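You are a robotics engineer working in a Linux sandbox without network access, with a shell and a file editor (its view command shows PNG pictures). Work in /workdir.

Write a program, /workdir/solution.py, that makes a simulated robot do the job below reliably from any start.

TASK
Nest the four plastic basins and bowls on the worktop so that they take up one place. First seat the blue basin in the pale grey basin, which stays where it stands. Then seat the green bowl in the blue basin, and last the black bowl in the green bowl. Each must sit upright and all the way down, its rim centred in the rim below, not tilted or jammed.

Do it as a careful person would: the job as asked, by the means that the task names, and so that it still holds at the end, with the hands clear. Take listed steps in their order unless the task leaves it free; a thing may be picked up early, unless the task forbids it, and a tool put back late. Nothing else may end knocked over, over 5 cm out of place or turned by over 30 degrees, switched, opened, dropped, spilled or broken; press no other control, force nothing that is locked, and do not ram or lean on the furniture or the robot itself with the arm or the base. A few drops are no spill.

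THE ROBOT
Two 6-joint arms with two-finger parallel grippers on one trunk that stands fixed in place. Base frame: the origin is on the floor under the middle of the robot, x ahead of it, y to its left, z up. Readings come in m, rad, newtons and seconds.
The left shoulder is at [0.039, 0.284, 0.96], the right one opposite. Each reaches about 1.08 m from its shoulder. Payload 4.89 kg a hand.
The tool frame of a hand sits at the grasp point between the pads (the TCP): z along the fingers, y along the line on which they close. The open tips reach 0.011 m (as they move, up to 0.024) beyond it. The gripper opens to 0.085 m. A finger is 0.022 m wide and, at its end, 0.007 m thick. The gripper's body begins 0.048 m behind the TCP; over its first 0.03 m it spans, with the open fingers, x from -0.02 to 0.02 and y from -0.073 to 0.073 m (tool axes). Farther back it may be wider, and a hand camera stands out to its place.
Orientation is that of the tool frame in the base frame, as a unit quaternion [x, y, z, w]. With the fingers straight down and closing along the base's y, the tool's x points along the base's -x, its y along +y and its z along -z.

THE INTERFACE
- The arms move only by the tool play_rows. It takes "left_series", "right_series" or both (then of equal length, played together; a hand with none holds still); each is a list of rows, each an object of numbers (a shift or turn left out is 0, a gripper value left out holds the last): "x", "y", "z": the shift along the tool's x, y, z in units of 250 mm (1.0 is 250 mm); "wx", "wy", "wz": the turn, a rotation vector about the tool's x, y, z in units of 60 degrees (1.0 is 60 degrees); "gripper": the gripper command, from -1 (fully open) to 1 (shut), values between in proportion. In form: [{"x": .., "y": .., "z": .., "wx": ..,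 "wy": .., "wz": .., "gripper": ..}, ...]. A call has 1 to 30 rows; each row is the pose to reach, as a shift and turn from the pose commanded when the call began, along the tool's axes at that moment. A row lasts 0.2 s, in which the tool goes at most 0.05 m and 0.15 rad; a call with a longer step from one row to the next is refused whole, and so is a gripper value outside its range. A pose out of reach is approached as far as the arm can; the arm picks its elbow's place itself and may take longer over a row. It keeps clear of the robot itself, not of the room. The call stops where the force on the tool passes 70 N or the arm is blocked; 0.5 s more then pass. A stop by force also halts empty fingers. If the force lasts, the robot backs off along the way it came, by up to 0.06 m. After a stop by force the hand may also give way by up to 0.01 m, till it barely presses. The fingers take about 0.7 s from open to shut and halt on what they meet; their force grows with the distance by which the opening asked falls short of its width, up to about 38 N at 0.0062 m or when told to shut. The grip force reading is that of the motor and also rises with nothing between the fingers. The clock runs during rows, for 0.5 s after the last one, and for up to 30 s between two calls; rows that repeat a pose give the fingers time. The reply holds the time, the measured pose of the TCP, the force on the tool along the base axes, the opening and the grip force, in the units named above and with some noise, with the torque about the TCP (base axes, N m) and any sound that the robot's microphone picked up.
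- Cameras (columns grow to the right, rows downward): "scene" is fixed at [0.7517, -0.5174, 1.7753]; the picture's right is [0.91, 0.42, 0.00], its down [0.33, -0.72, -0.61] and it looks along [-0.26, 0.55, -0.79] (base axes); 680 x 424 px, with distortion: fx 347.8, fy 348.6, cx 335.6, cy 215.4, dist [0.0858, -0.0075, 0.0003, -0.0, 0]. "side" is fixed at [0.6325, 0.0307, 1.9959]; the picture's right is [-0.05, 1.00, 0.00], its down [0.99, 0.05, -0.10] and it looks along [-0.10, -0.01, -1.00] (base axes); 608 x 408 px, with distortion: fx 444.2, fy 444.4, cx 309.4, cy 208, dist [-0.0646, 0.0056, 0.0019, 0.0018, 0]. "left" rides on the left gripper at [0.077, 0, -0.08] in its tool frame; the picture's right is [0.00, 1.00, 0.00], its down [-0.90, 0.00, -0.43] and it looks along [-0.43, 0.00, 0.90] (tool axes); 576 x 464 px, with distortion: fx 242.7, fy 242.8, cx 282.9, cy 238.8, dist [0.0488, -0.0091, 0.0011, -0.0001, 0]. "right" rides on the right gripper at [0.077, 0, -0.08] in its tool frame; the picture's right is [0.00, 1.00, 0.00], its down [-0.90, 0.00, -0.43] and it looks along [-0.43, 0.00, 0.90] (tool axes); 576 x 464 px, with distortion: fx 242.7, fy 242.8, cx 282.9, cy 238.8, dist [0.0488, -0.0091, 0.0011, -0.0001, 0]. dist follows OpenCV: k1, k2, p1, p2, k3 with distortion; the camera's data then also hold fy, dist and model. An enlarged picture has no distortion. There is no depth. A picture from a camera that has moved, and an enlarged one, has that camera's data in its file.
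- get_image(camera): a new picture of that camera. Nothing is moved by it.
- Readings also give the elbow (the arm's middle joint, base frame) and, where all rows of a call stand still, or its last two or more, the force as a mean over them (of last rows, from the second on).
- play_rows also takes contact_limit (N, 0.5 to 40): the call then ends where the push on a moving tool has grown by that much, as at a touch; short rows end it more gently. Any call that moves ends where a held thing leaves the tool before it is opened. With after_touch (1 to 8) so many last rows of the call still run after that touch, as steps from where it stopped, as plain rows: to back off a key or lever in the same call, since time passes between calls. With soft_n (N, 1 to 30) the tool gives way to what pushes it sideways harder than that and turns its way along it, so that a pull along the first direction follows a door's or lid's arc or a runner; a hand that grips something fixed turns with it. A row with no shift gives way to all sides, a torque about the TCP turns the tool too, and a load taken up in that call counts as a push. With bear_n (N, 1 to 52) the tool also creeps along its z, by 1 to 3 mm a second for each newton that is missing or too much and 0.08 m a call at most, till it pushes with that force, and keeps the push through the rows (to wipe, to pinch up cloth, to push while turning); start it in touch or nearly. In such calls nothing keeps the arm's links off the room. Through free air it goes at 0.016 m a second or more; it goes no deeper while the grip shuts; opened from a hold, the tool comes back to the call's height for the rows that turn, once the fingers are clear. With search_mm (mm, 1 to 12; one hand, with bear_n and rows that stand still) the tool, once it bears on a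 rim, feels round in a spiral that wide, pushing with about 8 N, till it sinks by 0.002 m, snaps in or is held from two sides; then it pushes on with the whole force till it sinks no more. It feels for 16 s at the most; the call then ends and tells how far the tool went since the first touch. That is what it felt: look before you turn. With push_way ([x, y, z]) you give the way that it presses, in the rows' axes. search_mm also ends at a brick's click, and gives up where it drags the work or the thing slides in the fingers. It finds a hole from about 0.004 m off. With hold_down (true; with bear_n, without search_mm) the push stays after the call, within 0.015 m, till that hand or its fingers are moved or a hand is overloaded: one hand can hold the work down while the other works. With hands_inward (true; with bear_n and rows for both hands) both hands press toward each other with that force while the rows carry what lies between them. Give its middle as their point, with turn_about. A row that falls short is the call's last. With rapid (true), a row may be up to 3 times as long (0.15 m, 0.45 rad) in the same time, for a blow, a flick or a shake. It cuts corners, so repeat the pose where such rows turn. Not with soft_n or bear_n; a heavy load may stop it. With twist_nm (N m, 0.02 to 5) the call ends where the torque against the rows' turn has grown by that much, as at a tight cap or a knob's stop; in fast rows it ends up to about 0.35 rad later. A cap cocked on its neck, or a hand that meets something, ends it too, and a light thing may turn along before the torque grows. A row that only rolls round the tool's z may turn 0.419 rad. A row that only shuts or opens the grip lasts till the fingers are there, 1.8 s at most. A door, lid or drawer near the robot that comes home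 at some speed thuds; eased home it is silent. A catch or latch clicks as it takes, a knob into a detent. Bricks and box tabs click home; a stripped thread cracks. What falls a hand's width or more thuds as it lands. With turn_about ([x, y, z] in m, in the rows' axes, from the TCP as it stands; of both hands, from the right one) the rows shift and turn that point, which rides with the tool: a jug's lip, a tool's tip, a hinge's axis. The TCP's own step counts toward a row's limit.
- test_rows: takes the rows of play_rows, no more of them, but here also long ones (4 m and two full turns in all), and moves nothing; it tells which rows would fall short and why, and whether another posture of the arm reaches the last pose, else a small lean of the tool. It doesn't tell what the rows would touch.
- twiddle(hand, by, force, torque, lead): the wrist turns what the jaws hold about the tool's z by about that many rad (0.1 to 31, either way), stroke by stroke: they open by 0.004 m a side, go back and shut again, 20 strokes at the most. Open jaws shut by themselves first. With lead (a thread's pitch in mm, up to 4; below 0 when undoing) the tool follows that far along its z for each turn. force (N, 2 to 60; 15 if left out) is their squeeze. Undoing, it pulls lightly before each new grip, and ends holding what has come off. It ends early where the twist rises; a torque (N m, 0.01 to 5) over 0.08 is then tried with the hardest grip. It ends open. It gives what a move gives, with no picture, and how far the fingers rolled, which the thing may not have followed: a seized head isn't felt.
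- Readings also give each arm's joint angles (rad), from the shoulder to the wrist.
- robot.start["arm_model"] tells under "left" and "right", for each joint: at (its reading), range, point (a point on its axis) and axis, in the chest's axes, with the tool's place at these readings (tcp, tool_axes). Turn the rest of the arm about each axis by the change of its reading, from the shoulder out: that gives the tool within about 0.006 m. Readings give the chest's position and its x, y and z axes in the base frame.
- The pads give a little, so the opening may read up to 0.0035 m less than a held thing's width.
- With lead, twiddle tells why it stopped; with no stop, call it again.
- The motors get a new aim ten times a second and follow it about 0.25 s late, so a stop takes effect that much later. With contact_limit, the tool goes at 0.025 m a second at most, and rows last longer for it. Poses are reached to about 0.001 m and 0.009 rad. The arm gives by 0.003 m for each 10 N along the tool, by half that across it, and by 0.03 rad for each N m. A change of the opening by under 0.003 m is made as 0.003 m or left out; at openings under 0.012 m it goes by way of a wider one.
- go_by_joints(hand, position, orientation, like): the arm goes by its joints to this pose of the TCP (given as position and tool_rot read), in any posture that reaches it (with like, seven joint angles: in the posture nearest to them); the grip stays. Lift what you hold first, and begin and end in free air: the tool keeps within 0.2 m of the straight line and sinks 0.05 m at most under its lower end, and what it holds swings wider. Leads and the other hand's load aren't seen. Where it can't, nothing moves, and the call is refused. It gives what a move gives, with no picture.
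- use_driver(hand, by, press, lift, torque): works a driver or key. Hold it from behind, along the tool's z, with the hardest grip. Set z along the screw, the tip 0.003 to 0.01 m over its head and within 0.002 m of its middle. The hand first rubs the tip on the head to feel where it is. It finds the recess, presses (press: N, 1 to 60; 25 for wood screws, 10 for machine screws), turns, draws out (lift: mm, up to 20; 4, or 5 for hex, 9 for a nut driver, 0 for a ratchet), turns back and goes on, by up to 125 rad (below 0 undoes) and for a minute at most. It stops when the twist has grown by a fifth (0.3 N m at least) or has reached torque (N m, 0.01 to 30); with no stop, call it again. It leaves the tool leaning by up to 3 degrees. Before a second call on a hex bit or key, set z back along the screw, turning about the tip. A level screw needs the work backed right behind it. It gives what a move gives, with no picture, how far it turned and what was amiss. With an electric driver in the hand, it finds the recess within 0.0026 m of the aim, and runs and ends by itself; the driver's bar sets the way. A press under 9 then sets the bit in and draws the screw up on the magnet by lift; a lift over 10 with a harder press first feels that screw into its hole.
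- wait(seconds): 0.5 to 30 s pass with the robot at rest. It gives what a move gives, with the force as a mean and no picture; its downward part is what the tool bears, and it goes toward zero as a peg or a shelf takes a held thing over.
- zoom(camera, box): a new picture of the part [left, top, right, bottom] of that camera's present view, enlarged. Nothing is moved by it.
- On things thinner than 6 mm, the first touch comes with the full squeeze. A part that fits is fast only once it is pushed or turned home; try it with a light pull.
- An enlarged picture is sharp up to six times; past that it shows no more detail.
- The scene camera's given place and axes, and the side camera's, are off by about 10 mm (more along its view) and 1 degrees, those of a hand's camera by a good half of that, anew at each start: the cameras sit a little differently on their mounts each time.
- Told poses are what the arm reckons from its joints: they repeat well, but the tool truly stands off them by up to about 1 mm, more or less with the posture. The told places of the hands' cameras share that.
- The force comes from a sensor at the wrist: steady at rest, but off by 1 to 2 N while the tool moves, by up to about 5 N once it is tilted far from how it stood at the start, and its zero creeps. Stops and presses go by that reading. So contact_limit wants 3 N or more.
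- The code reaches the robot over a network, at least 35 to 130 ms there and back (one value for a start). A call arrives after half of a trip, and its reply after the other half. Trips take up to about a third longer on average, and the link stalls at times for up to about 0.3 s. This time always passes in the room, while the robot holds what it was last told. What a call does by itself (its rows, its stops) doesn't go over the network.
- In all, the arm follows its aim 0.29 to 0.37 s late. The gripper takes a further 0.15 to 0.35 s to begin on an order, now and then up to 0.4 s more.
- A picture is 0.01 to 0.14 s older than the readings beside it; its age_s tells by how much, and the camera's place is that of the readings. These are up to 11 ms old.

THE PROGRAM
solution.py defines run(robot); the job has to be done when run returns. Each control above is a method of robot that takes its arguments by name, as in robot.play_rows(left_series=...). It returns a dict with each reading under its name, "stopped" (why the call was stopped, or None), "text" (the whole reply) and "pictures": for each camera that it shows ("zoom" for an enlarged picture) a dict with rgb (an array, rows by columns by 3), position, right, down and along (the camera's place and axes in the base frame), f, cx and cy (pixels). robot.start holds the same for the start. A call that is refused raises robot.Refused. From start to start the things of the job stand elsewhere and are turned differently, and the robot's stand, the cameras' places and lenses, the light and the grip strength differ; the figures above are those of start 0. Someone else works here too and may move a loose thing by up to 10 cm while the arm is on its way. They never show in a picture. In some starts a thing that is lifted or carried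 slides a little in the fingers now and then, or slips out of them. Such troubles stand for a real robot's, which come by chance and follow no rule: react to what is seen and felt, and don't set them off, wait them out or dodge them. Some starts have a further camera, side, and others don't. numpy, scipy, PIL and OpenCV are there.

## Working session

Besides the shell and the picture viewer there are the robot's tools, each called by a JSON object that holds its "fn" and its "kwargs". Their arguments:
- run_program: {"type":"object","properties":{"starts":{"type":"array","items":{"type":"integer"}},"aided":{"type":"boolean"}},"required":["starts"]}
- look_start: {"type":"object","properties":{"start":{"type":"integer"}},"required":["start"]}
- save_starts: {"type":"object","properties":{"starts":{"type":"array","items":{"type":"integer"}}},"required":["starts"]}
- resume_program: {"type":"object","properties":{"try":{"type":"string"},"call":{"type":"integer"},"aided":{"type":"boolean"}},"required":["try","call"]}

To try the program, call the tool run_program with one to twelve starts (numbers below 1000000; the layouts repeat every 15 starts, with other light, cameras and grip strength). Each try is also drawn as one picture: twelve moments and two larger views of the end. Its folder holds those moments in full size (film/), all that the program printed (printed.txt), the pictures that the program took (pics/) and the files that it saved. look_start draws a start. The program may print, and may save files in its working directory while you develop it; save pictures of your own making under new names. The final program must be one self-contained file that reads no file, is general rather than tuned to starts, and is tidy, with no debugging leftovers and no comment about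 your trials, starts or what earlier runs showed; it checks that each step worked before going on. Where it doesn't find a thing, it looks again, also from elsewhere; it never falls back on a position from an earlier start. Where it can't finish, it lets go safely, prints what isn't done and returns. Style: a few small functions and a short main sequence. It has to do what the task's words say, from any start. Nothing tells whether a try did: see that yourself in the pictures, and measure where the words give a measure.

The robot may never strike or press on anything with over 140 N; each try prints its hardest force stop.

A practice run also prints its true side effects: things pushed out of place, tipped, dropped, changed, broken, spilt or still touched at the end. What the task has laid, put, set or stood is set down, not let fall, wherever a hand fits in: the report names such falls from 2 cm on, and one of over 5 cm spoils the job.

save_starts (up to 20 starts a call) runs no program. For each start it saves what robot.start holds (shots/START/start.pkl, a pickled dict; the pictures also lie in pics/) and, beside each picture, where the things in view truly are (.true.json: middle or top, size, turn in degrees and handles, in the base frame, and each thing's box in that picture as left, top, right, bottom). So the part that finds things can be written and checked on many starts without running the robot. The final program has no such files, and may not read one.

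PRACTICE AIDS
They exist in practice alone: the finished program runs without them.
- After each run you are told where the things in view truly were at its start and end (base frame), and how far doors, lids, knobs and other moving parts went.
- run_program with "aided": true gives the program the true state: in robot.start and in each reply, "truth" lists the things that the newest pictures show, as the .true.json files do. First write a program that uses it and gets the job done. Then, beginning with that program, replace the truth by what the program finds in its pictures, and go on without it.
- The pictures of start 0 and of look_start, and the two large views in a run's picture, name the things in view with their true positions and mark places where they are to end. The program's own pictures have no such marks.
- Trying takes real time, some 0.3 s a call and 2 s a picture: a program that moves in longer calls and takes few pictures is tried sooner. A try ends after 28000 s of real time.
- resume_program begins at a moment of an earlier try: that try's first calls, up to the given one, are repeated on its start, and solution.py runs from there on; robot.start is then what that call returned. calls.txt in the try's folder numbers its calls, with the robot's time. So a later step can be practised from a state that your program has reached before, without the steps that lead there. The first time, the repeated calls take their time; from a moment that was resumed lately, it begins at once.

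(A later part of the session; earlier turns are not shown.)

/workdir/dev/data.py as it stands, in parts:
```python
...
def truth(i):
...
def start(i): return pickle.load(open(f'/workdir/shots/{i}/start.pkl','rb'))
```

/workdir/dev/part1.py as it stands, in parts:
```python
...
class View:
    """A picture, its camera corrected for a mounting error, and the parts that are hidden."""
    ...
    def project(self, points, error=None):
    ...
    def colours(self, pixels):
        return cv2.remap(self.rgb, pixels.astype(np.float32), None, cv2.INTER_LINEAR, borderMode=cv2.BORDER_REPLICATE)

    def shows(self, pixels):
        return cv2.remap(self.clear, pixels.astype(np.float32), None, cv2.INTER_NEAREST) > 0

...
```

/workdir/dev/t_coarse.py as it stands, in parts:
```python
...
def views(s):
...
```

{"fn": "run_program", "kwargs": {"starts": [0,52,1,3], "aided": true}}

```text
start 0: the program ran to its end; ended at 226 s after 132 calls; force stops 0; side effects: none; picture: runs/010_start0/film.png
truly, at the start (base frame, m): mixing basin middle [0.623, 0.122, 0.943], turned 104.0 degrees; mixing basin top [0.602, 0.39, 0.904], turned 145.0 degrees; plastic bowl middle [0.608, -0.12, 0.93], turned -77.0 degrees; mixing basin top [0.623, 0.122, 0.904], turned 104.0 degrees; plastic bowl middle [0.594, -0.3, 0.938], turned 88.0 degrees; mint bowl top [0.608, -0.12, 0.904], turned -77.0 degrees; mixing basin middle [0.602, 0.39, 0.943], turned 145.0 degrees; tongs middle [0.825, 0.285, 0.915], turned -87.0 degrees
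truly, at the end (base frame, m): mixing basin middle [0.602, 0.391, 0.953], turned 146.0 degrees; mixing basin top [0.602, 0.391, 0.904], turned 146.0 degrees; plastic bowl middle [0.603, 0.391, 0.946], turned -38.0 degrees; mixing basin top [0.602, 0.391, 0.914], turned 146.0 degrees; plastic bowl middle [0.604, 0.391, 0.958], turned 145.0 degrees; mint bowl top [0.603, 0.391, 0.92], turned -38.0 degrees; mixing basin middle [0.602, 0.391, 0.943], turned 146.0 degrees
truly, parts that move: top left kitchen bench drawer slides from 0 (shut) to 635 (open) mm: 0 at the start, 0 to 0 on the way, 0 at the end
The blue bowl is seated.
The green bowl is seated.
The black bowl is seated.

start 52: the program ran to its end; ended at 367 s after 237 calls; force stops 0; side effects: none; picture: runs/010_start52/film.png
truly, at the start (base frame, m): mixing basin middle [0.604, 0.044, 0.943], turned -167.0 degrees; mixing basin top [0.635, 0.309, 0.904], turned 178.0 degrees; plastic bowl middle [0.62, -0.308, 0.93], turned 161.0 degrees; mixing basin top [0.604, 0.044, 0.904], turned -167.0 degrees; plastic bowl middle [0.571, -0.523, 0.938], turned 101.0 degrees; mint bowl top [0.62, -0.308, 0.904], turned 161.0 degrees; teaspoon middle [0.785, -0.36, 0.907], turned -88.0 degrees
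truly, at the end (base frame, m): mixing basin middle [0.637, 0.308, 0.953], turned -151.0 degrees; mixing basin top [0.637, 0.308, 0.904], turned 179.0 degrees; plastic bowl middle [0.637, 0.308, 0.946], turned -123.0 degrees; mixing basin top [0.637, 0.308, 0.914], turned -151.0 degrees; plastic bowl middle [0.571, -0.523, 0.938], turned 101.0 degrees; mint bowl top [0.638, 0.308, 0.92], turned -123.0 degrees; mixing basin middle [0.637, 0.308, 0.943], turned 179.0 degrees
truly, parts that move: top left kitchen bench drawer slides from 0 (shut) to 635 (open) mm: 0 at the start, 0 to 0 on the way, 0 at the end; kettle switch turns from 0 (shut) to 14 (open) degrees: 0 at the start, 0 to 0 on the way, 0 at the end
The blue bowl is seated.
Trying again: the green bowl is no longer where it was
The blue bowl is seated.
Trying again: the green bowl is no longer where it was
Stopping: the green bowl is nowhere to be seen standing within reach
Not done: the green bowl is not seated in the blue one.
Not done: the black bowl is not seated in the green one.

start 1: the program ran to its end; ended at 218 s after 131 calls; force stops 0; side effects: none; picture: runs/010_start1/film.png
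truly, at the start (base frame, m): mixing basin middle [0.7, 0.1, 0.943], turned -90.0 degrees; mixing basin top [0.654, 0.393, 0.904], turned -118.0 degrees; plastic bowl middle [0.67, -0.114, 0.93], turned 52.0 degrees; mixing basin top [0.7, 0.1, 0.904], turned -90.0 degrees; plastic bowl middle [0.648, -0.298, 0.938], turned 179.0 degrees; mint bowl top [0.67, -0.114, 0.904], turned 52.0 degrees
truly, at the end (base frame, m): mixing basin middle [0.656, 0.394, 0.953], turned -58.0 degrees; mixing basin top [0.656, 0.394, 0.904], turned -118.0 degrees; plastic bowl middle [0.656, 0.394, 0.946], turned 93.0 degrees; mixing basin top [0.656, 0.394, 0.914], turned -58.0 degrees; plastic bowl middle [0.656, 0.394, 0.957], turned -134.0 degrees; mint bowl top [0.657, 0.394, 0.92], turned 93.0 degrees; mixing basin middle [0.656, 0.394, 0.943], turned -118.0 degrees
truly, parts that move: top left kitchen bench drawer slides from 0 (shut) to 635 (open) mm: 0 at the start, 0 to 0 on the way, 0 at the end
The blue bowl is seated.
The green bowl is seated.
The black bowl is seated.

start 3: the program ran to its end; ended at 220 s after 137 calls; force stops 0; side effects: none; picture: runs/010_start3/film.png
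truly, at the start (base frame, m): mixing basin middle [0.706, 0.019, 0.943], turned 180.0 degrees; mixing basin top [0.692, 0.314, 0.904], turned 162.0 degrees; plastic bowl middle [0.679, -0.17, 0.93], turned -175.0 degrees; mixing basin top [0.706, 0.019, 0.904], turned 180.0 degrees; plastic bowl middle [0.677, -0.552, 0.938], turned 1.0 degrees; mint bowl top [0.679, -0.17, 0.904], turned -175.0 degrees; teaspoon middle [0.835, -0.36, 0.907], turned -88.0 degrees; mug middle [0.93, -0.36, 0.947], turned 110.0 degrees
truly, at the end (base frame, m): mixing basin middle [0.694, 0.313, 0.953], turned -167.0 degrees; mixing basin top [0.694, 0.313, 0.904], turned 163.0 degrees; plastic bowl middle [0.695, 0.313, 0.946], turned -144.0 degrees; mixing basin top [0.694, 0.313, 0.914], turned -167.0 degrees; plastic bowl middle [0.694, 0.313, 0.958], turned 66.0 degrees; mint bowl top [0.695, 0.313, 0.92], turned -144.0 degrees
truly, parts that move: top left kitchen bench drawer slides from 0 (shut) to 635 (open) mm: 0 at the start, 0 to 0 on the way, 0 at the end; kettle switch turns from 0 (shut) to 14 (open) degrees: 0 at the start, 0 to 0 on the way, 0 at the end; left hot plate heat dial turns from 210 (shut) to 0 (open) degrees: 210 at the start, 210 to 210 on the way, 210 at the end
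The blue bowl is seated.
The green bowl is seated.
Trying again: the black bowl is no longer where it was
The black bowl is seated.
```

```bash
cd /workdir/runs; grep -v "play" 010_start52/log.txt | sed -n '/The blue bowl is seated/,$p' | cut -c1-215 | head -60; for s in 0 1 3; do echo == $s; grep "probe\|SEATED\|calib" 010_start$s/log.txt | cut -c1-150; done
```

```text
  84.6 >> The blue bowl is seated.
 106.9 calibrated right [0.3, 9.0, 14.6, -3.5, -17.1, 1.3] green [620.6, -306.3, 957.2] tilt 0.0 top 0.8987
 111.5 located green [620.7, -306.9, 956.9] tilt 0.8 | outer blue [638.7, 308.2, 992.7] tilt 0.9  | basin [637, 308, 953] t0; green [620, -308, 930] t0; black [571, -523, 938] t0; basin [637, 308, 943] t0
 121.0  held True green [622.0, -306.8, 988.4] tilt 1.0 mid [621.6, -306.7, 959.9] depth 12.0 y -0.7  | green [621, -308, 960] t0
 121.0 pick done
 126.3 carry done
 126.3  held True green [604.1, 43.6, 1019.1] tilt 0.2 mid [604.0, 43.6, 990.5] depth 12.6 y -0.7  | green [605, 42, 990] t1
 134.3 set_down done
 144.7 located green [605.4, 42.9, 957.9] tilt 0.5 | outer blue [638.7, 308.2, 992.7] tilt 0.9  | basin [637, 308, 953] t0; green [605, 42, 930] t0; black [571, -523, 938] t0; basin [637, 308, 943] t0
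 153.1  held True green [604.8, 43.9, 988.2] tilt 0.5 mid [604.6, 44.0, 959.7] depth 11.3 y 1.8  | green [604, 44, 960] t0
 153.1 pick done
 157.4 carry done
 157.4  held False green [639.0, 307.9, 1077.2] tilt 0.1 mid [639.0, 308.0, 1048.7] depth 11.3 y 1.8  | green [639, 308, 1049] t0
 157.4  stack True blue [638.5, 308.3, 992.7] tilt 0.9  | basin [637, 308, 953] t0; basin [637, 308, 943] t0
 159.1 carry done
 159.1  held False green [639.1, 307.8, 1077.2] tilt 0.1 mid [639.1, 307.9, 1048.7] depth 11.3 y 1.8  | green [639, 308, 1049] t0
 159.1  stack True blue [638.5, 308.3, 992.7] tilt 0.9  | basin [637, 308, 953] t0; basin [637, 308, 943] t0
 161.5 carry done
 161.5  held True green [638.8, 308.6, 1076.7] tilt 1.5 mid [639.3, 308.1, 1048.2] depth 9.5 y 1.6  | green [639, 308, 1049] t1
 161.5  stack True blue [638.5, 308.5, 992.7] tilt 0.9  | basin [637, 308, 953] t0; basin [637, 308, 943] t0
 167.8       T [571.9, 293.8, 1006.5] g2.8 [-0.1, 0.0, -0.3] B [637, 308, 953] y-152 t-0.0; G [638, 308, 965] y-123 t0.8; B [637, 308, 943] y178 t-0.0
 167.8  held True green [638.1, 308.5, 993.3] tilt 0.6 mid [637.8, 308.5, 964.8] depth 11.7 y 2.0  | green [638, 308, 965] t0
 167.8  stack True blue [638.4, 308.4, 992.7] tilt 0.9  | basin [637, 308, 953] t0; basin [637, 308, 943] t0
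 170.0       T [571.7, 293.8, 993.9] g2.8 [0.1, 0.8, -0.2] B [637, 308, 953] y-152 t-0.0; G [638, 308, 953] y-123 t0.8; B [637, 308, 943] y178 t-0.0
 171.7       T [572.5, 293.4, 985.2] g2.8 [-0.7, -1.0, 0.7] B [639, 308, 953] y-151 t-0.0; G [640, 308, 946] y-123 t2.9; B [639, 308, 943] y179 t-0.0
 173.5       T [571.9, 294.3, 985.2] g6.4 [-0.8, 0.2, 0.6] B [637, 308, 953] y-151 t-0.0; G [637, 308, 946] y-123 t2.9; B [637, 308, 943] y179 t-0.0
 175.9       T [560.1, 290.7, 1044.6] g6.4 [-0.7, -0.2, -0.8] B [637, 308, 953] y-151 t-0.0; G [637, 308, 946] y-123 t2.0; B [637, 308, 943] y179 t-0.0
 175.9 seat done
 208.8  stack True blue [637.9, 307.8, 992.7] tilt 0.9  | basin [637, 308, 953] t0; basin [637, 308, 943] t0
 208.8 located green [640.9, 308.6, 964.0] tilt 14.0 | outer blue [637.9, 307.8, 992.7] tilt 0.9  | basin [637, 308, 953] t0; green [637, 308, 946] t2; black [571, -523, 938] t0; basin [637, 308, 943] t0
 208.8 SEATED? False green tilt 14.0 high -7.7 off 3.1
 211.7       T [588.5, 325.4, 1054.4] g30.4 [-0.9, -1.4, -0.9] B [637, 308, 953] y-151 t-0.0; G [637, 308, 946] y-123 t2.0; B [637, 308, 943] y179 t-0.0
 211.7 !! pick Setback('the green bowl is no longer where it was')
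 211.7 >> Trying again: the green bowl is no longer where it was
 211.7 recover done
 250.2  stack True blue [637.8, 308.1, 992.7] tilt 0.9  | basin [637, 308, 953] t0; basin [637, 308, 943] t0
 250.2 located green [626.8, 300.0, 951.6] tilt 58.2 | outer blue [637.8, 308.1, 992.7] tilt 0.9  | basin [637, 308, 953] t0; green [637, 308, 946] t2; black [571, -523, 938] t0; basin [637, 308, 943] t0
 253.3 located blue [637.7, 307.9, 992.7] tilt 0.9 | outer grey [634.9, 308.8, 983.3] tilt 0.2  | basin [637, 308, 953] t0; green [637, 308, 946] t2; black [571, -523, 938] t0; basin [637, 308, 943] t0
 253.3 SEATED? True blue tilt 0.9 high -0.6 off 3.0
 253.3 >> The blue bowl is seated.
 254.7       T [548.7, 317.1, 1071.4] g30.4 [-0.2, -0.2, 1.3] B [637, 308, 953] y-151 t-0.0; G [637, 308, 946] y-123 t2.0; B [637, 308, 943] y179 t-0.0
 257.8       T [571.8, 357.9, 1071.5] g30.4 [-0.8, -0.1, 0.5] B [637, 308, 953] y-151 t-0.0; G [637, 308, 946] y-123 t2.0; B [637, 308, 943] y179 t-0.0
 290.3  stack True blue [637.9, 308.0, 992.7] tilt 0.9  | basin [637, 308, 953] t0; basin [637, 308, 943] t0
 290.3 located green [636.3, 347.1, 935.0] tilt 17.0 | outer blue [637.9, 308.0, 992.7] tilt 0.9  | basin [637, 308, 953] t0; green [637, 308, 946] t2; black [571, -523, 938] t0; basin [637, 308, 943] t0
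 293.6       T [580.8, 285.7, 998.9] g30.4 [-1.0, -1.0, 3.2] B [637, 308, 953] y-151 t-0.0; G [638, 309, 946] y-123 t4.1; B [637, 308, 943] y179 t-0.0
 293.6 !! pick Setback('the green bowl is no longer where it was')
 293.6 >> Trying again: the green bowl is no longer where it was
 295.4       T [580.9, 285.5, 997.6] g34.4 [-0.8, -0.4, 1.3] B [637, 308, 953] y-151 t-0.0; G [638, 308, 946] y-123 t3.7; B [637, 308, 943] y179 t-0.0
 297.8       T [558.2, 277.1, 1053.1] g34.4 [0.5, -0.2, 0.4] B [637, 308, 953] y-151 t-0.0; G [637, 308, 946] y-123 t3.7; B [637, 308, 943] y179 t-0.0
 297.8 recover done
 301.8       T [557.2, 357.4, 1054.8] g34.4 [-0.3, -1.2, 1.3] B [637, 308, 953] y-151 t-0.0; G [637, 308, 946] y-123 t3.7; B [637, 308, 943] y179 t-0.0
 304.8       T [576.1, 400.0, 1055.6] g34.4 [-0.5, -0.2, 1.1] B [637, 308, 953] y-151 t-0.0; G [637, 308, 946] y-123 t3.7; B [637, 308, 943] y179 t-0.0
 363.2 !! locate Missing('the green bowl is nowhere to be seen standing within reach')
 363.2 >> Stopping: the green bowl is nowhere to be seen standing within reach
 367.0 >> Not done: the green bowl is not seated in the blue one.
 367.0 >> Not done: the black bowl is not seated in the green one.
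 367.0 end cpu 24.8
== 0
  23.5 calibrated left [-2.0, -1.2, -4.8, 5.6, 0.9, -0.4] grey [601.9, 390.1, 983.4] tilt 0.0 top 0.8989
  78.1 probe [5.8, 7.1, 8.8, 8.0, 7.2, 4.9] 14.3
  88.6 SEATED? True blue tilt 0.5 high -1.0 off 2.5
 127.4 SEATED? True green tilt 1.8 high 2.6 off 0.2
 151.9 calibrated right [8.6, 3.9, -1.4, -8.3, -8.1, 11.8] black [594.1, -300.1, 973.4] tilt 0.0 top 0.8989
 220.5 SEATED? True black tilt 2.9 high -2.3 off 0.3
== 1
  22.6 calibrated left [-3.1, 0.1, -1.9, -0.7, -4.6, 13.7] grey [652.9, 392.8, 984.7] tilt 0.0 top 0.9002
  75.9 probe [5.8, 8.5, 9.0, 7.7, 5.5, 3.7] 11.9
  85.7 SEATED? True blue tilt 0.6 high -1.5 off 3.6
 121.8 SEATED? True green tilt 1.4 high 2.2 off 0.8
 144.8 calibrated right [5.2, -0.9, 0.6, -6.6, 11.2, 13.8] black [647.6, -298.7, 974.7] tilt 0.0 top 0.9002
 212.3 SEATED? True black tilt 2.1 high -1.5 off 1.7
== 3
  20.7 calibrated left [1.6, 1.1, 13.2, -1.0, -9.8, 1.0] grey [691.6, 314.0, 985.4] tilt 0.0 top 0.9009
  72.0 probe [5.1, 5.9, 8.3, 9.0, 8.6, 6.3] -12.0
  82.3 SEATED? True blue tilt 0.4 high -1.3 off 3.0
 116.1 SEATED? True green tilt 1.2 high 1.8 off 0.7
 139.2 calibrated right [0.5, -1.8, 1.1, -5.5, 7.1, 2.1] black [677.1, -553.3, 975.4] tilt 0.0 top 0.9009
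 205.2 SEATED? False black tilt 57.8 high -8.9 off 13.0
 214.9 SEATED? True black tilt 1.2 high -1.4 off 0.3
```

```bash
cd /workdir/dev; python3 show.py 010_start52:111.5,157.4,178.8,182 010_start3:205.2,214.9; python3 - <<'E'
import pickle
for r in ('010_start52','010_start3'):
    V=pickle.load(open(f'../runs/{r}/views.pkl','rb'))
    print([round(v[0],1) for v in V if 170<v[0]<216])
E
```

```text
[179.4, 182.7, 195.8, 199.1, 202.3, 205.8, 208.8, 211.7, 214.1]
[176.9, 178.7, 185.1, 189.5, 194.9, 205.2, 210.2, 214.9]
```

View /workdir/dev/m.png

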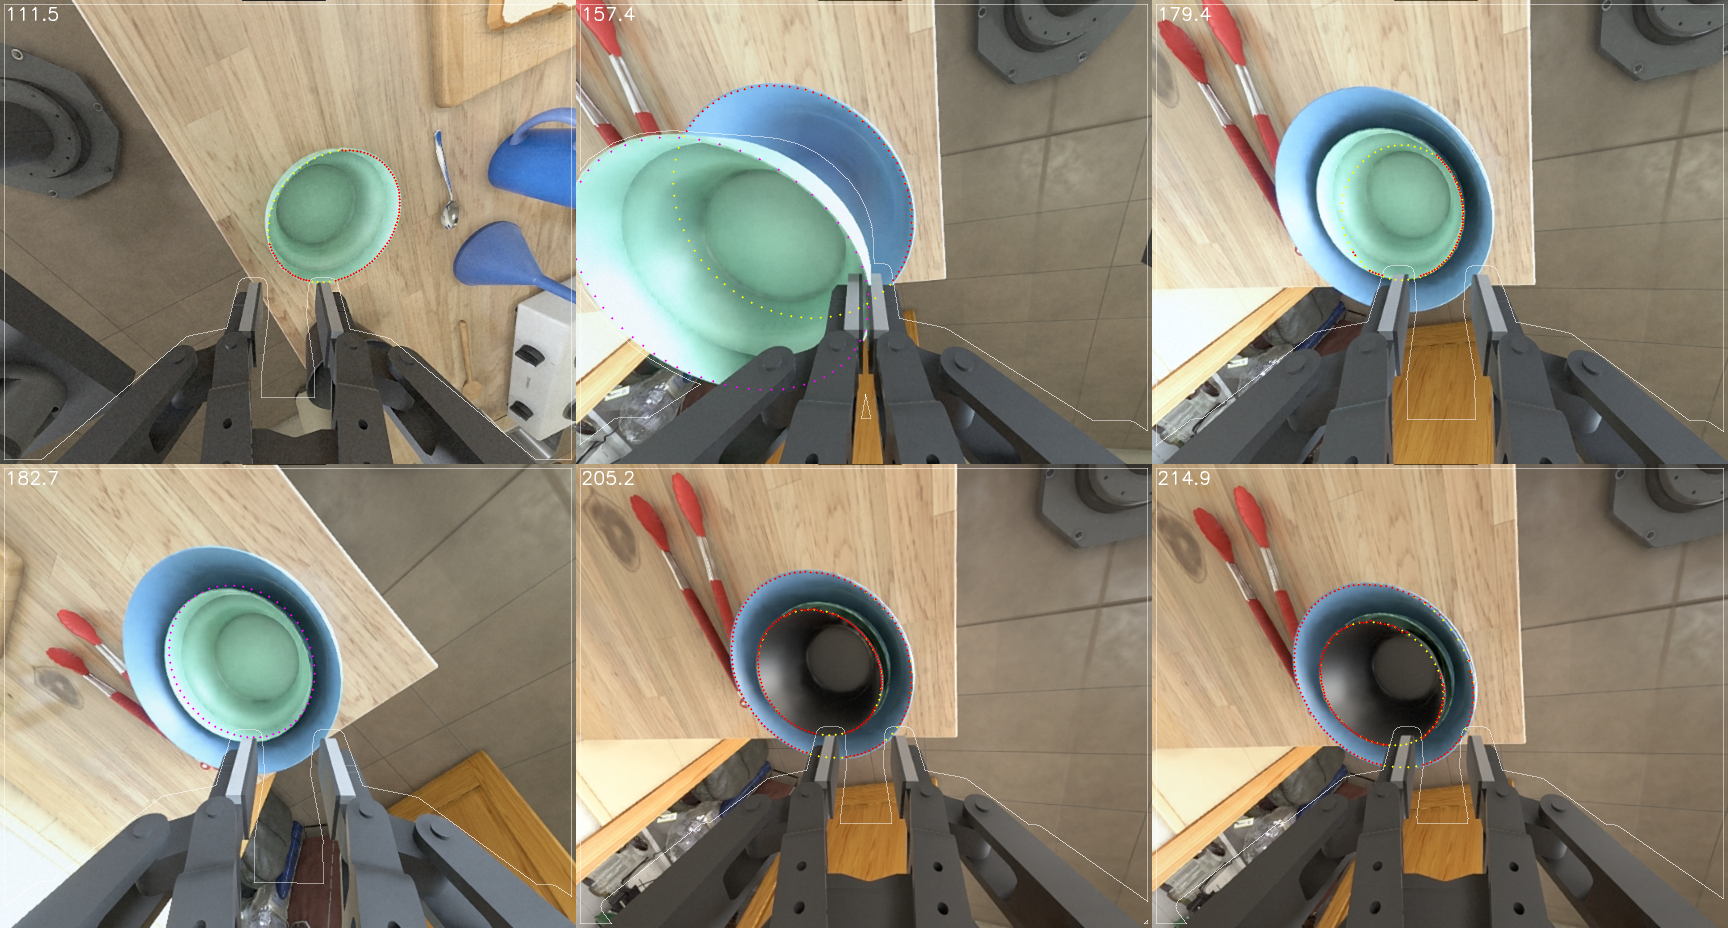

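```bash
cd /workdir/dev; cat data.py; cat > t_col.py <<'E'
from data import *
from part1 import *
rows=[]
for s in range(60):
    st=start(s); r=[s]
    for cam in ('left','right'):
        v=View(st['pictures'][cam]); T=truth(s)
        pts=np.array([[x,y,0.9] for x in np.arange(0.54,0.8,0.01) for y in np.arange(-0.5,0.45,0.01)])
        px=v.project(pts); ok=v.shows(px[None])[0]&(px[:,1]<260)
        c=v.colours(px[ok][None])[0]; c=c[c[:,0]>c[:,2]*1.05]
        m=np.median(c,0); r+=[m[1],np.log(m[0]/m[2]),np.log(m[1]**2/m[0]/m[2])/2]
    rows.append(r)
A=np.array(rows); np.set_printoptions(precision=2,suppress=True,linewidth=200)
for k,n in enumerate(['Lbright','Lwarm','Lgreen','Rbright','Rwarm','Rgreen'],1):
    o=np.argsort(A[:,k]); print(n,'low',[(int(A[i,0]),round(A[i,k],2)) for i in o[:4]],'med %.2f'%np.median(A[:,k]),'high',[(int(A[i,0]),round(A[i,k],2)) for i in o[-5:]],'52:',round(A[52,k],2))
E
python3 t_col.py | sed 's/np.float64//g'
```

```text
import pickle,json,glob,numpy as np
def truth(i):
    T={}
    basins=set()
    for j in range(i%15,60,15):
      for f in glob.glob(f'/workdir/shots/{j}/pics/*.true.json'):
        for t in json.load(open(f))['things']:
            if 'centre' in t and t['name']=='plastic bowl':
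                T['green' if t['size'][2]<0.07 else 'black']=np.array(t['centre'][:2]+[t['foot_top_z'][1]])
            if t['name']=='mixing basin':
                p=t.get('centre',t.get('top'))
                T['grey' if p[1]>0.24 else 'blue']=np.array(p[:2]+[0.986])
    return T
def start(i): return pickle.load(open(f'/workdir/shots/{i}/start.pkl','rb'))Traceback (most recent call last):
  File "/workdir/dev/t_col.py", line 10, in <module>
    c=v.colours(px[ok][None])[0]; c=c[c[:,0]>c[:,2]*1.05]
      ~~~~~~~~~^^^^^^^^^^^^^^
  File "/workdir/dev/part1.py", line 136, in colours
    return cv2.remap(self.rgb, pixels.astype(np.float32), None, cv2.INTER_LINEAR, borderMode=cv2.BORDER_REPLICATE)
           ~~~~~~~~~^^^^^^^^^^^^^^^^^^^^^^^^^^^^^^^^^^^^^^^^^^^^^^^^^^^^^^^^^^^^^^^^^^^^^^^^^^^^^^^^^^^^^^^^^^^^^^
cv2.error: OpenCV(4.12.0) /io/opencv/modules/imgproc/src/imgwarp.cpp:1703: error: (-215:Assertion failed) !_map1.empty() in function 'remap'
```

```bash
cd /workdir/dev; sed -i 's/ok=v.shows(px\[None\])\[0\]&(px\[:,1\]<260)/ok=v.shows(px[None])[0]\&((px[:,1]<270)|(abs(px[:,0]-285)>170)\&(px[:,1]<330))/; s/np.arange(0.54,0.8,0.01)/np.arange(0.54,0.95,0.01)/' t_col.py; python3 t_col.py 2>&1 | sed 's/np.float64//g' | tail; python3 - <<'E'
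import sys; sys.path.insert(0,'/workdir/dev')
from data import *
import cv2
ims=[cv2.resize(start(s)['pictures']['left']['rgb'][...,::-1],(172,139),interpolation=cv2.INTER_AREA).copy() for s in range(60)]
for s,im in enumerate(ims): cv2.putText(im,str(s),(3,20),0,.7,(0,255,255),2)
cv2.imwrite('/workdir/dev/m.png',np.vstack([np.hstack(ims[i:i+10]) for i in range(0,60,10)]))
E
```

```text
Lbright low [(49, (99.73)), (17, (101.99)), (11, (102.99)), (43, (107.69))] med 129.27 high [(4, (158.17)), (21, (160.29)), (52, (173.69)), (36, (173.87)), (35, (182.74))] 52: 173.69
Lwarm low [(51, (0.27)), (52, (0.33)), (4, (0.34)), (50, (0.36))] med 0.51 high [(43, (0.61)), (47, (0.64)), (13, (0.66)), (17, (0.67)), (41, (0.71))] 52: 0.33
Lgreen low [(29, (0.01)), (35, (0.03)), (40, (0.04)), (14, (0.04))] med 0.07 high [(11, (0.09)), (37, (0.09)), (47, (0.09)), (42, (0.1)), (38, (0.12))] 52: 0.07
Rbright low [(1, (88.97)), (32, (97.83)), (15, (99.29)), (7, (99.49))] med 132.67 high [(52, (165.86)), (53, (169.26)), (21, (169.64)), (50, (171.45)), (40, (174.11))] 52: 165.86
Rwarm low [(34, (0.19)), (40, (0.33)), (4, (0.34)), (54, (0.35))] med 0.51 high [(47, (0.63)), (45, (0.64)), (17, (0.67)), (41, (0.69)), (42, (0.69))] 52: 0.39
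Rgreen low [(59, (0.02)), (53, (0.03)), (40, (0.03)), (43, (0.04))] med 0.06 high [(49, (0.08)), (42, (0.08)), (48, (0.09)), (11, (0.1)), (54, (0.1))] 52: 0.06
```

View /workdir/dev/m.png

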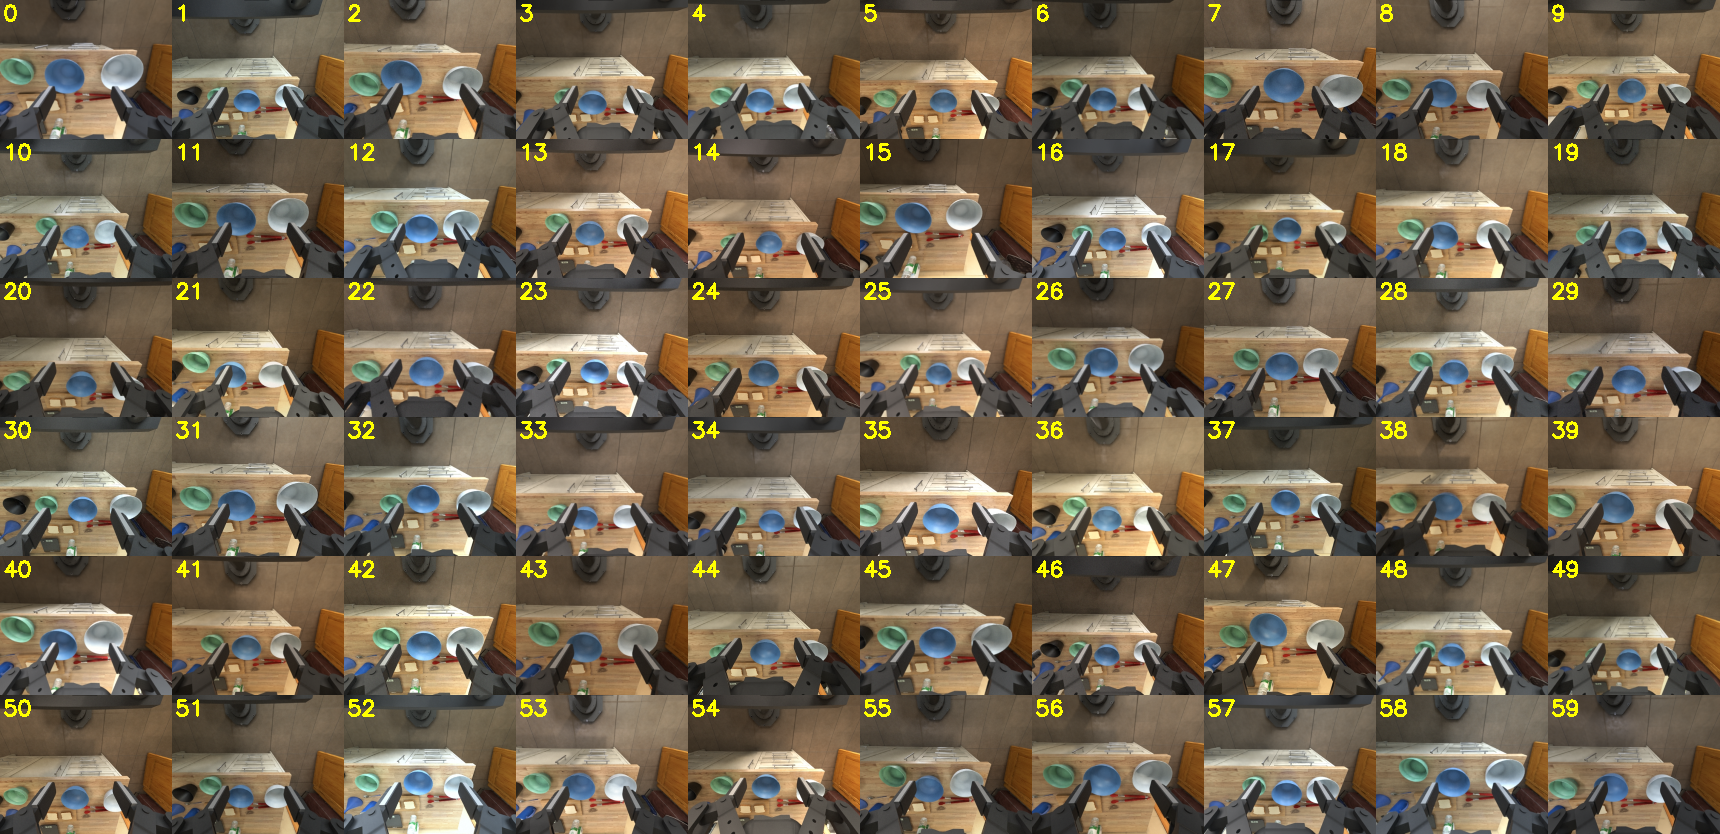

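```bash
cd /workdir/dev; for s in 0 1 3; do echo == $s; grep "  T " ../runs/010_start$s/log.txt | grep " G " | cut -c1-200 | sed 's/; B \[[0-9, ]*943\] y[-0-9]* t-0.0//' | head -12; done
```

```text
== 0
 116.4       T [536.6, 396.5, 1003.3] g5.6 [0.1, 0.2, -0.8] B [604, 390, 953] y146 t-0.0; G [604, 391, 964] y-38 t0.4
 118.3       T [537.3, 395.5, 992.6] g5.6 [-0.3, 0.0, 0.0] B [604, 390, 953] y146 t-0.0; G [605, 390, 953] y-38 t0.8
 120.1       T [537.5, 395.6, 985.5] g5.6 [0.0, 0.1, 0.8] B [605, 390, 953] y145 t-0.0; G [605, 390, 946] y-38 t0.8
 121.9       T [537.4, 395.5, 986.0] g9.9 [-0.1, -0.1, 1.6] B [602, 391, 953] y146 t-0.0; G [603, 391, 947] y-37 t1.2
 124.5       T [524.3, 396.4, 1044.4] g9.9 [0.1, -0.1, -0.1] B [602, 391, 953] y146 t-0.0; G [602, 391, 946] y-37 t2.0
 208.7       T [536.2, 394.7, 1024.2] g5.6 [0.6, 0.2, -0.2] B [602, 391, 953] y146 t-0.0; G [602, 391, 946] y-37 t2.0; K [602, 390, 979] y145 t0.4
 211.0       T [537.2, 394.7, 1012.2] g5.6 [0.5, 0.2, 0.4] B [602, 391, 953] y146 t-0.0; G [602, 391, 946] y-37 t2.0; K [603, 390, 968] y145 t0.9
 213.0       T [537.8, 394.8, 1001.0] g5.6 [0.8, 0.4, 0.0] B [602, 391, 953] y146 t-0.0; G [603, 391, 946] y-38 t2.9; K [604, 391, 958] y145 t2.2
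 214.8       T [537.7, 394.7, 1001.1] g9.9 [0.8, 0.4, 0.0] B [602, 391, 953] y146 t-0.0; G [603, 391, 946] y-38 t2.5; K [604, 391, 958] y145 t2.2
 217.3       T [511.8, 396.1, 1055.8] g9.9 [0.9, 0.0, -0.3] B [602, 391, 953] y146 t-0.0; G [603, 391, 946] y-38 t2.5; K [604, 391, 958] y145 t2.2
== 1
 111.6       T [589.4, 394.0, 1006.0] g5.5 [0.0, 0.1, 0.6] B [657, 393, 953] y-59 t-0.0; G [658, 393, 963] y92 t0.8
 113.3       T [589.3, 394.0, 996.4] g5.5 [0.5, 0.3, 0.7] B [657, 393, 953] y-59 t-0.0; G [658, 393, 953] y92 t0.4
 114.9       T [589.4, 394.0, 988.9] g5.5 [-0.5, 0.2, 1.2] B [658, 393, 953] y-59 t-0.0; G [658, 393, 946] y92 t0.8
 116.6       T [589.3, 393.9, 989.2] g9.9 [0.5, -0.2, 1.5] B [655, 394, 953] y-58 t-0.0; G [656, 394, 946] y93 t0.8
 119.0       T [576.8, 395.1, 1048.3] g9.9 [0.3, 0.5, 0.0] B [655, 394, 953] y-58 t-0.0; G [655, 394, 946] y92 t1.2
 200.9       T [589.5, 402.1, 1026.1] g4.4 [0.6, -0.2, 0.8] B [655, 394, 953] y-58 t-0.0; G [655, 394, 946] y92 t1.2; K [655, 395, 979] y-134 t0.9
 203.1       T [590.2, 401.4, 1015.2] g4.4 [0.2, -0.1, -0.1] B [655, 394, 953] y-58 t-0.0; G [655, 394, 946] y92 t1.2; K [656, 394, 968] y-134 t0.9
 204.8       T [590.1, 401.0, 1004.3] g4.4 [0.4, 0.4, 1.0] B [656, 394, 953] y-58 t-0.0; G [656, 394, 946] y93 t2.0; K [657, 394, 958] y-134 t1.3
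 206.5       T [590.1, 401.0, 1004.4] g8.0 [0.2, 0.3, 1.2] B [656, 394, 953] y-58 t-0.0; G [656, 394, 946] y93 t2.0; K [656, 394, 957] y-134 t2.2
 208.9       T [565.3, 403.2, 1059.5] g8.0 [0.8, -0.5, 0.4] B [656, 394, 953] y-58 t-0.0; G [656, 394, 946] y93 t2.0; K [656, 394, 957] y-134 t2.2
== 3
 106.5       T [629.0, 329.0, 1006.7] g2.7 [0.3, -0.1, 0.3] B [695, 314, 953] y-167 t-0.0; G [695, 313, 963] y-145 t0.4
 108.0       T [630.5, 329.0, 997.3] g2.7 [0.1, 0.2, 0.1] B [695, 314, 953] y-167 t-0.0; G [696, 314, 953] y-145 t1.2
 109.7       T [630.6, 328.8, 988.1] g2.7 [0.6, 0.2, 0.3] B [697, 313, 953] y-168 t-0.0; G [697, 313, 946] y-145 t0.8
 111.2       T [630.5, 328.7, 988.1] g7.6 [0.3, 0.2, 0.2] B [694, 313, 953] y-167 t-0.0; G [695, 313, 946] y-145 t1.2
 113.5       T [618.7, 330.2, 1047.0] g7.6 [-0.6, 0.1, -0.3] B [694, 313, 953] y-167 t-0.0; G [695, 313, 946] y-145 t1.2
 194.9       T [630.3, 330.0, 1026.0] g3.2 [0.1, 0.3, 1.0] B [694, 313, 953] y-167 t-0.0; G [695, 313, 946] y-145 t1.2; K [695, 314, 978] y66 t0.0
 196.9       T [630.1, 328.6, 1016.3] g3.2 [0.0, 0.4, 0.5] B [694, 313, 953] y-167 t-0.0; G [695, 313, 946] y-145 t1.2; K [694, 313, 968] y66 t0.9
 198.6       T [631.1, 329.7, 1004.9] g3.2 [0.2, 0.4, 1.1] B [694, 313, 953] y-167 t-0.0; G [695, 313, 946] y-144 t2.5; K [696, 314, 958] y66 t1.7
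 200.1       T [630.4, 328.9, 1005.1] g7.6 [0.1, 0.3, 1.3] B [694, 313, 953] y-167 t-0.0; G [695, 313, 946] y-144 t2.0; K [694, 313, 958] y66 t2.2
 202.4       T [605.9, 334.8, 1060.0] g7.6 [0.3, 0.1, 0.9] B [694, 313, 953] y-167 t-0.0; G [695, 313, 946] y-144 t2.0; K [694, 313, 958] y66 t2.2
 210.2       T [604.7, 353.3, 1048.9] g29.6 [-0.4, 1.6, 2.9] B [694, 313, 953] y-167 t-0.0; G [695, 313, 946] y-144 t2.0; K [694, 313, 958] y66 t2.2
```

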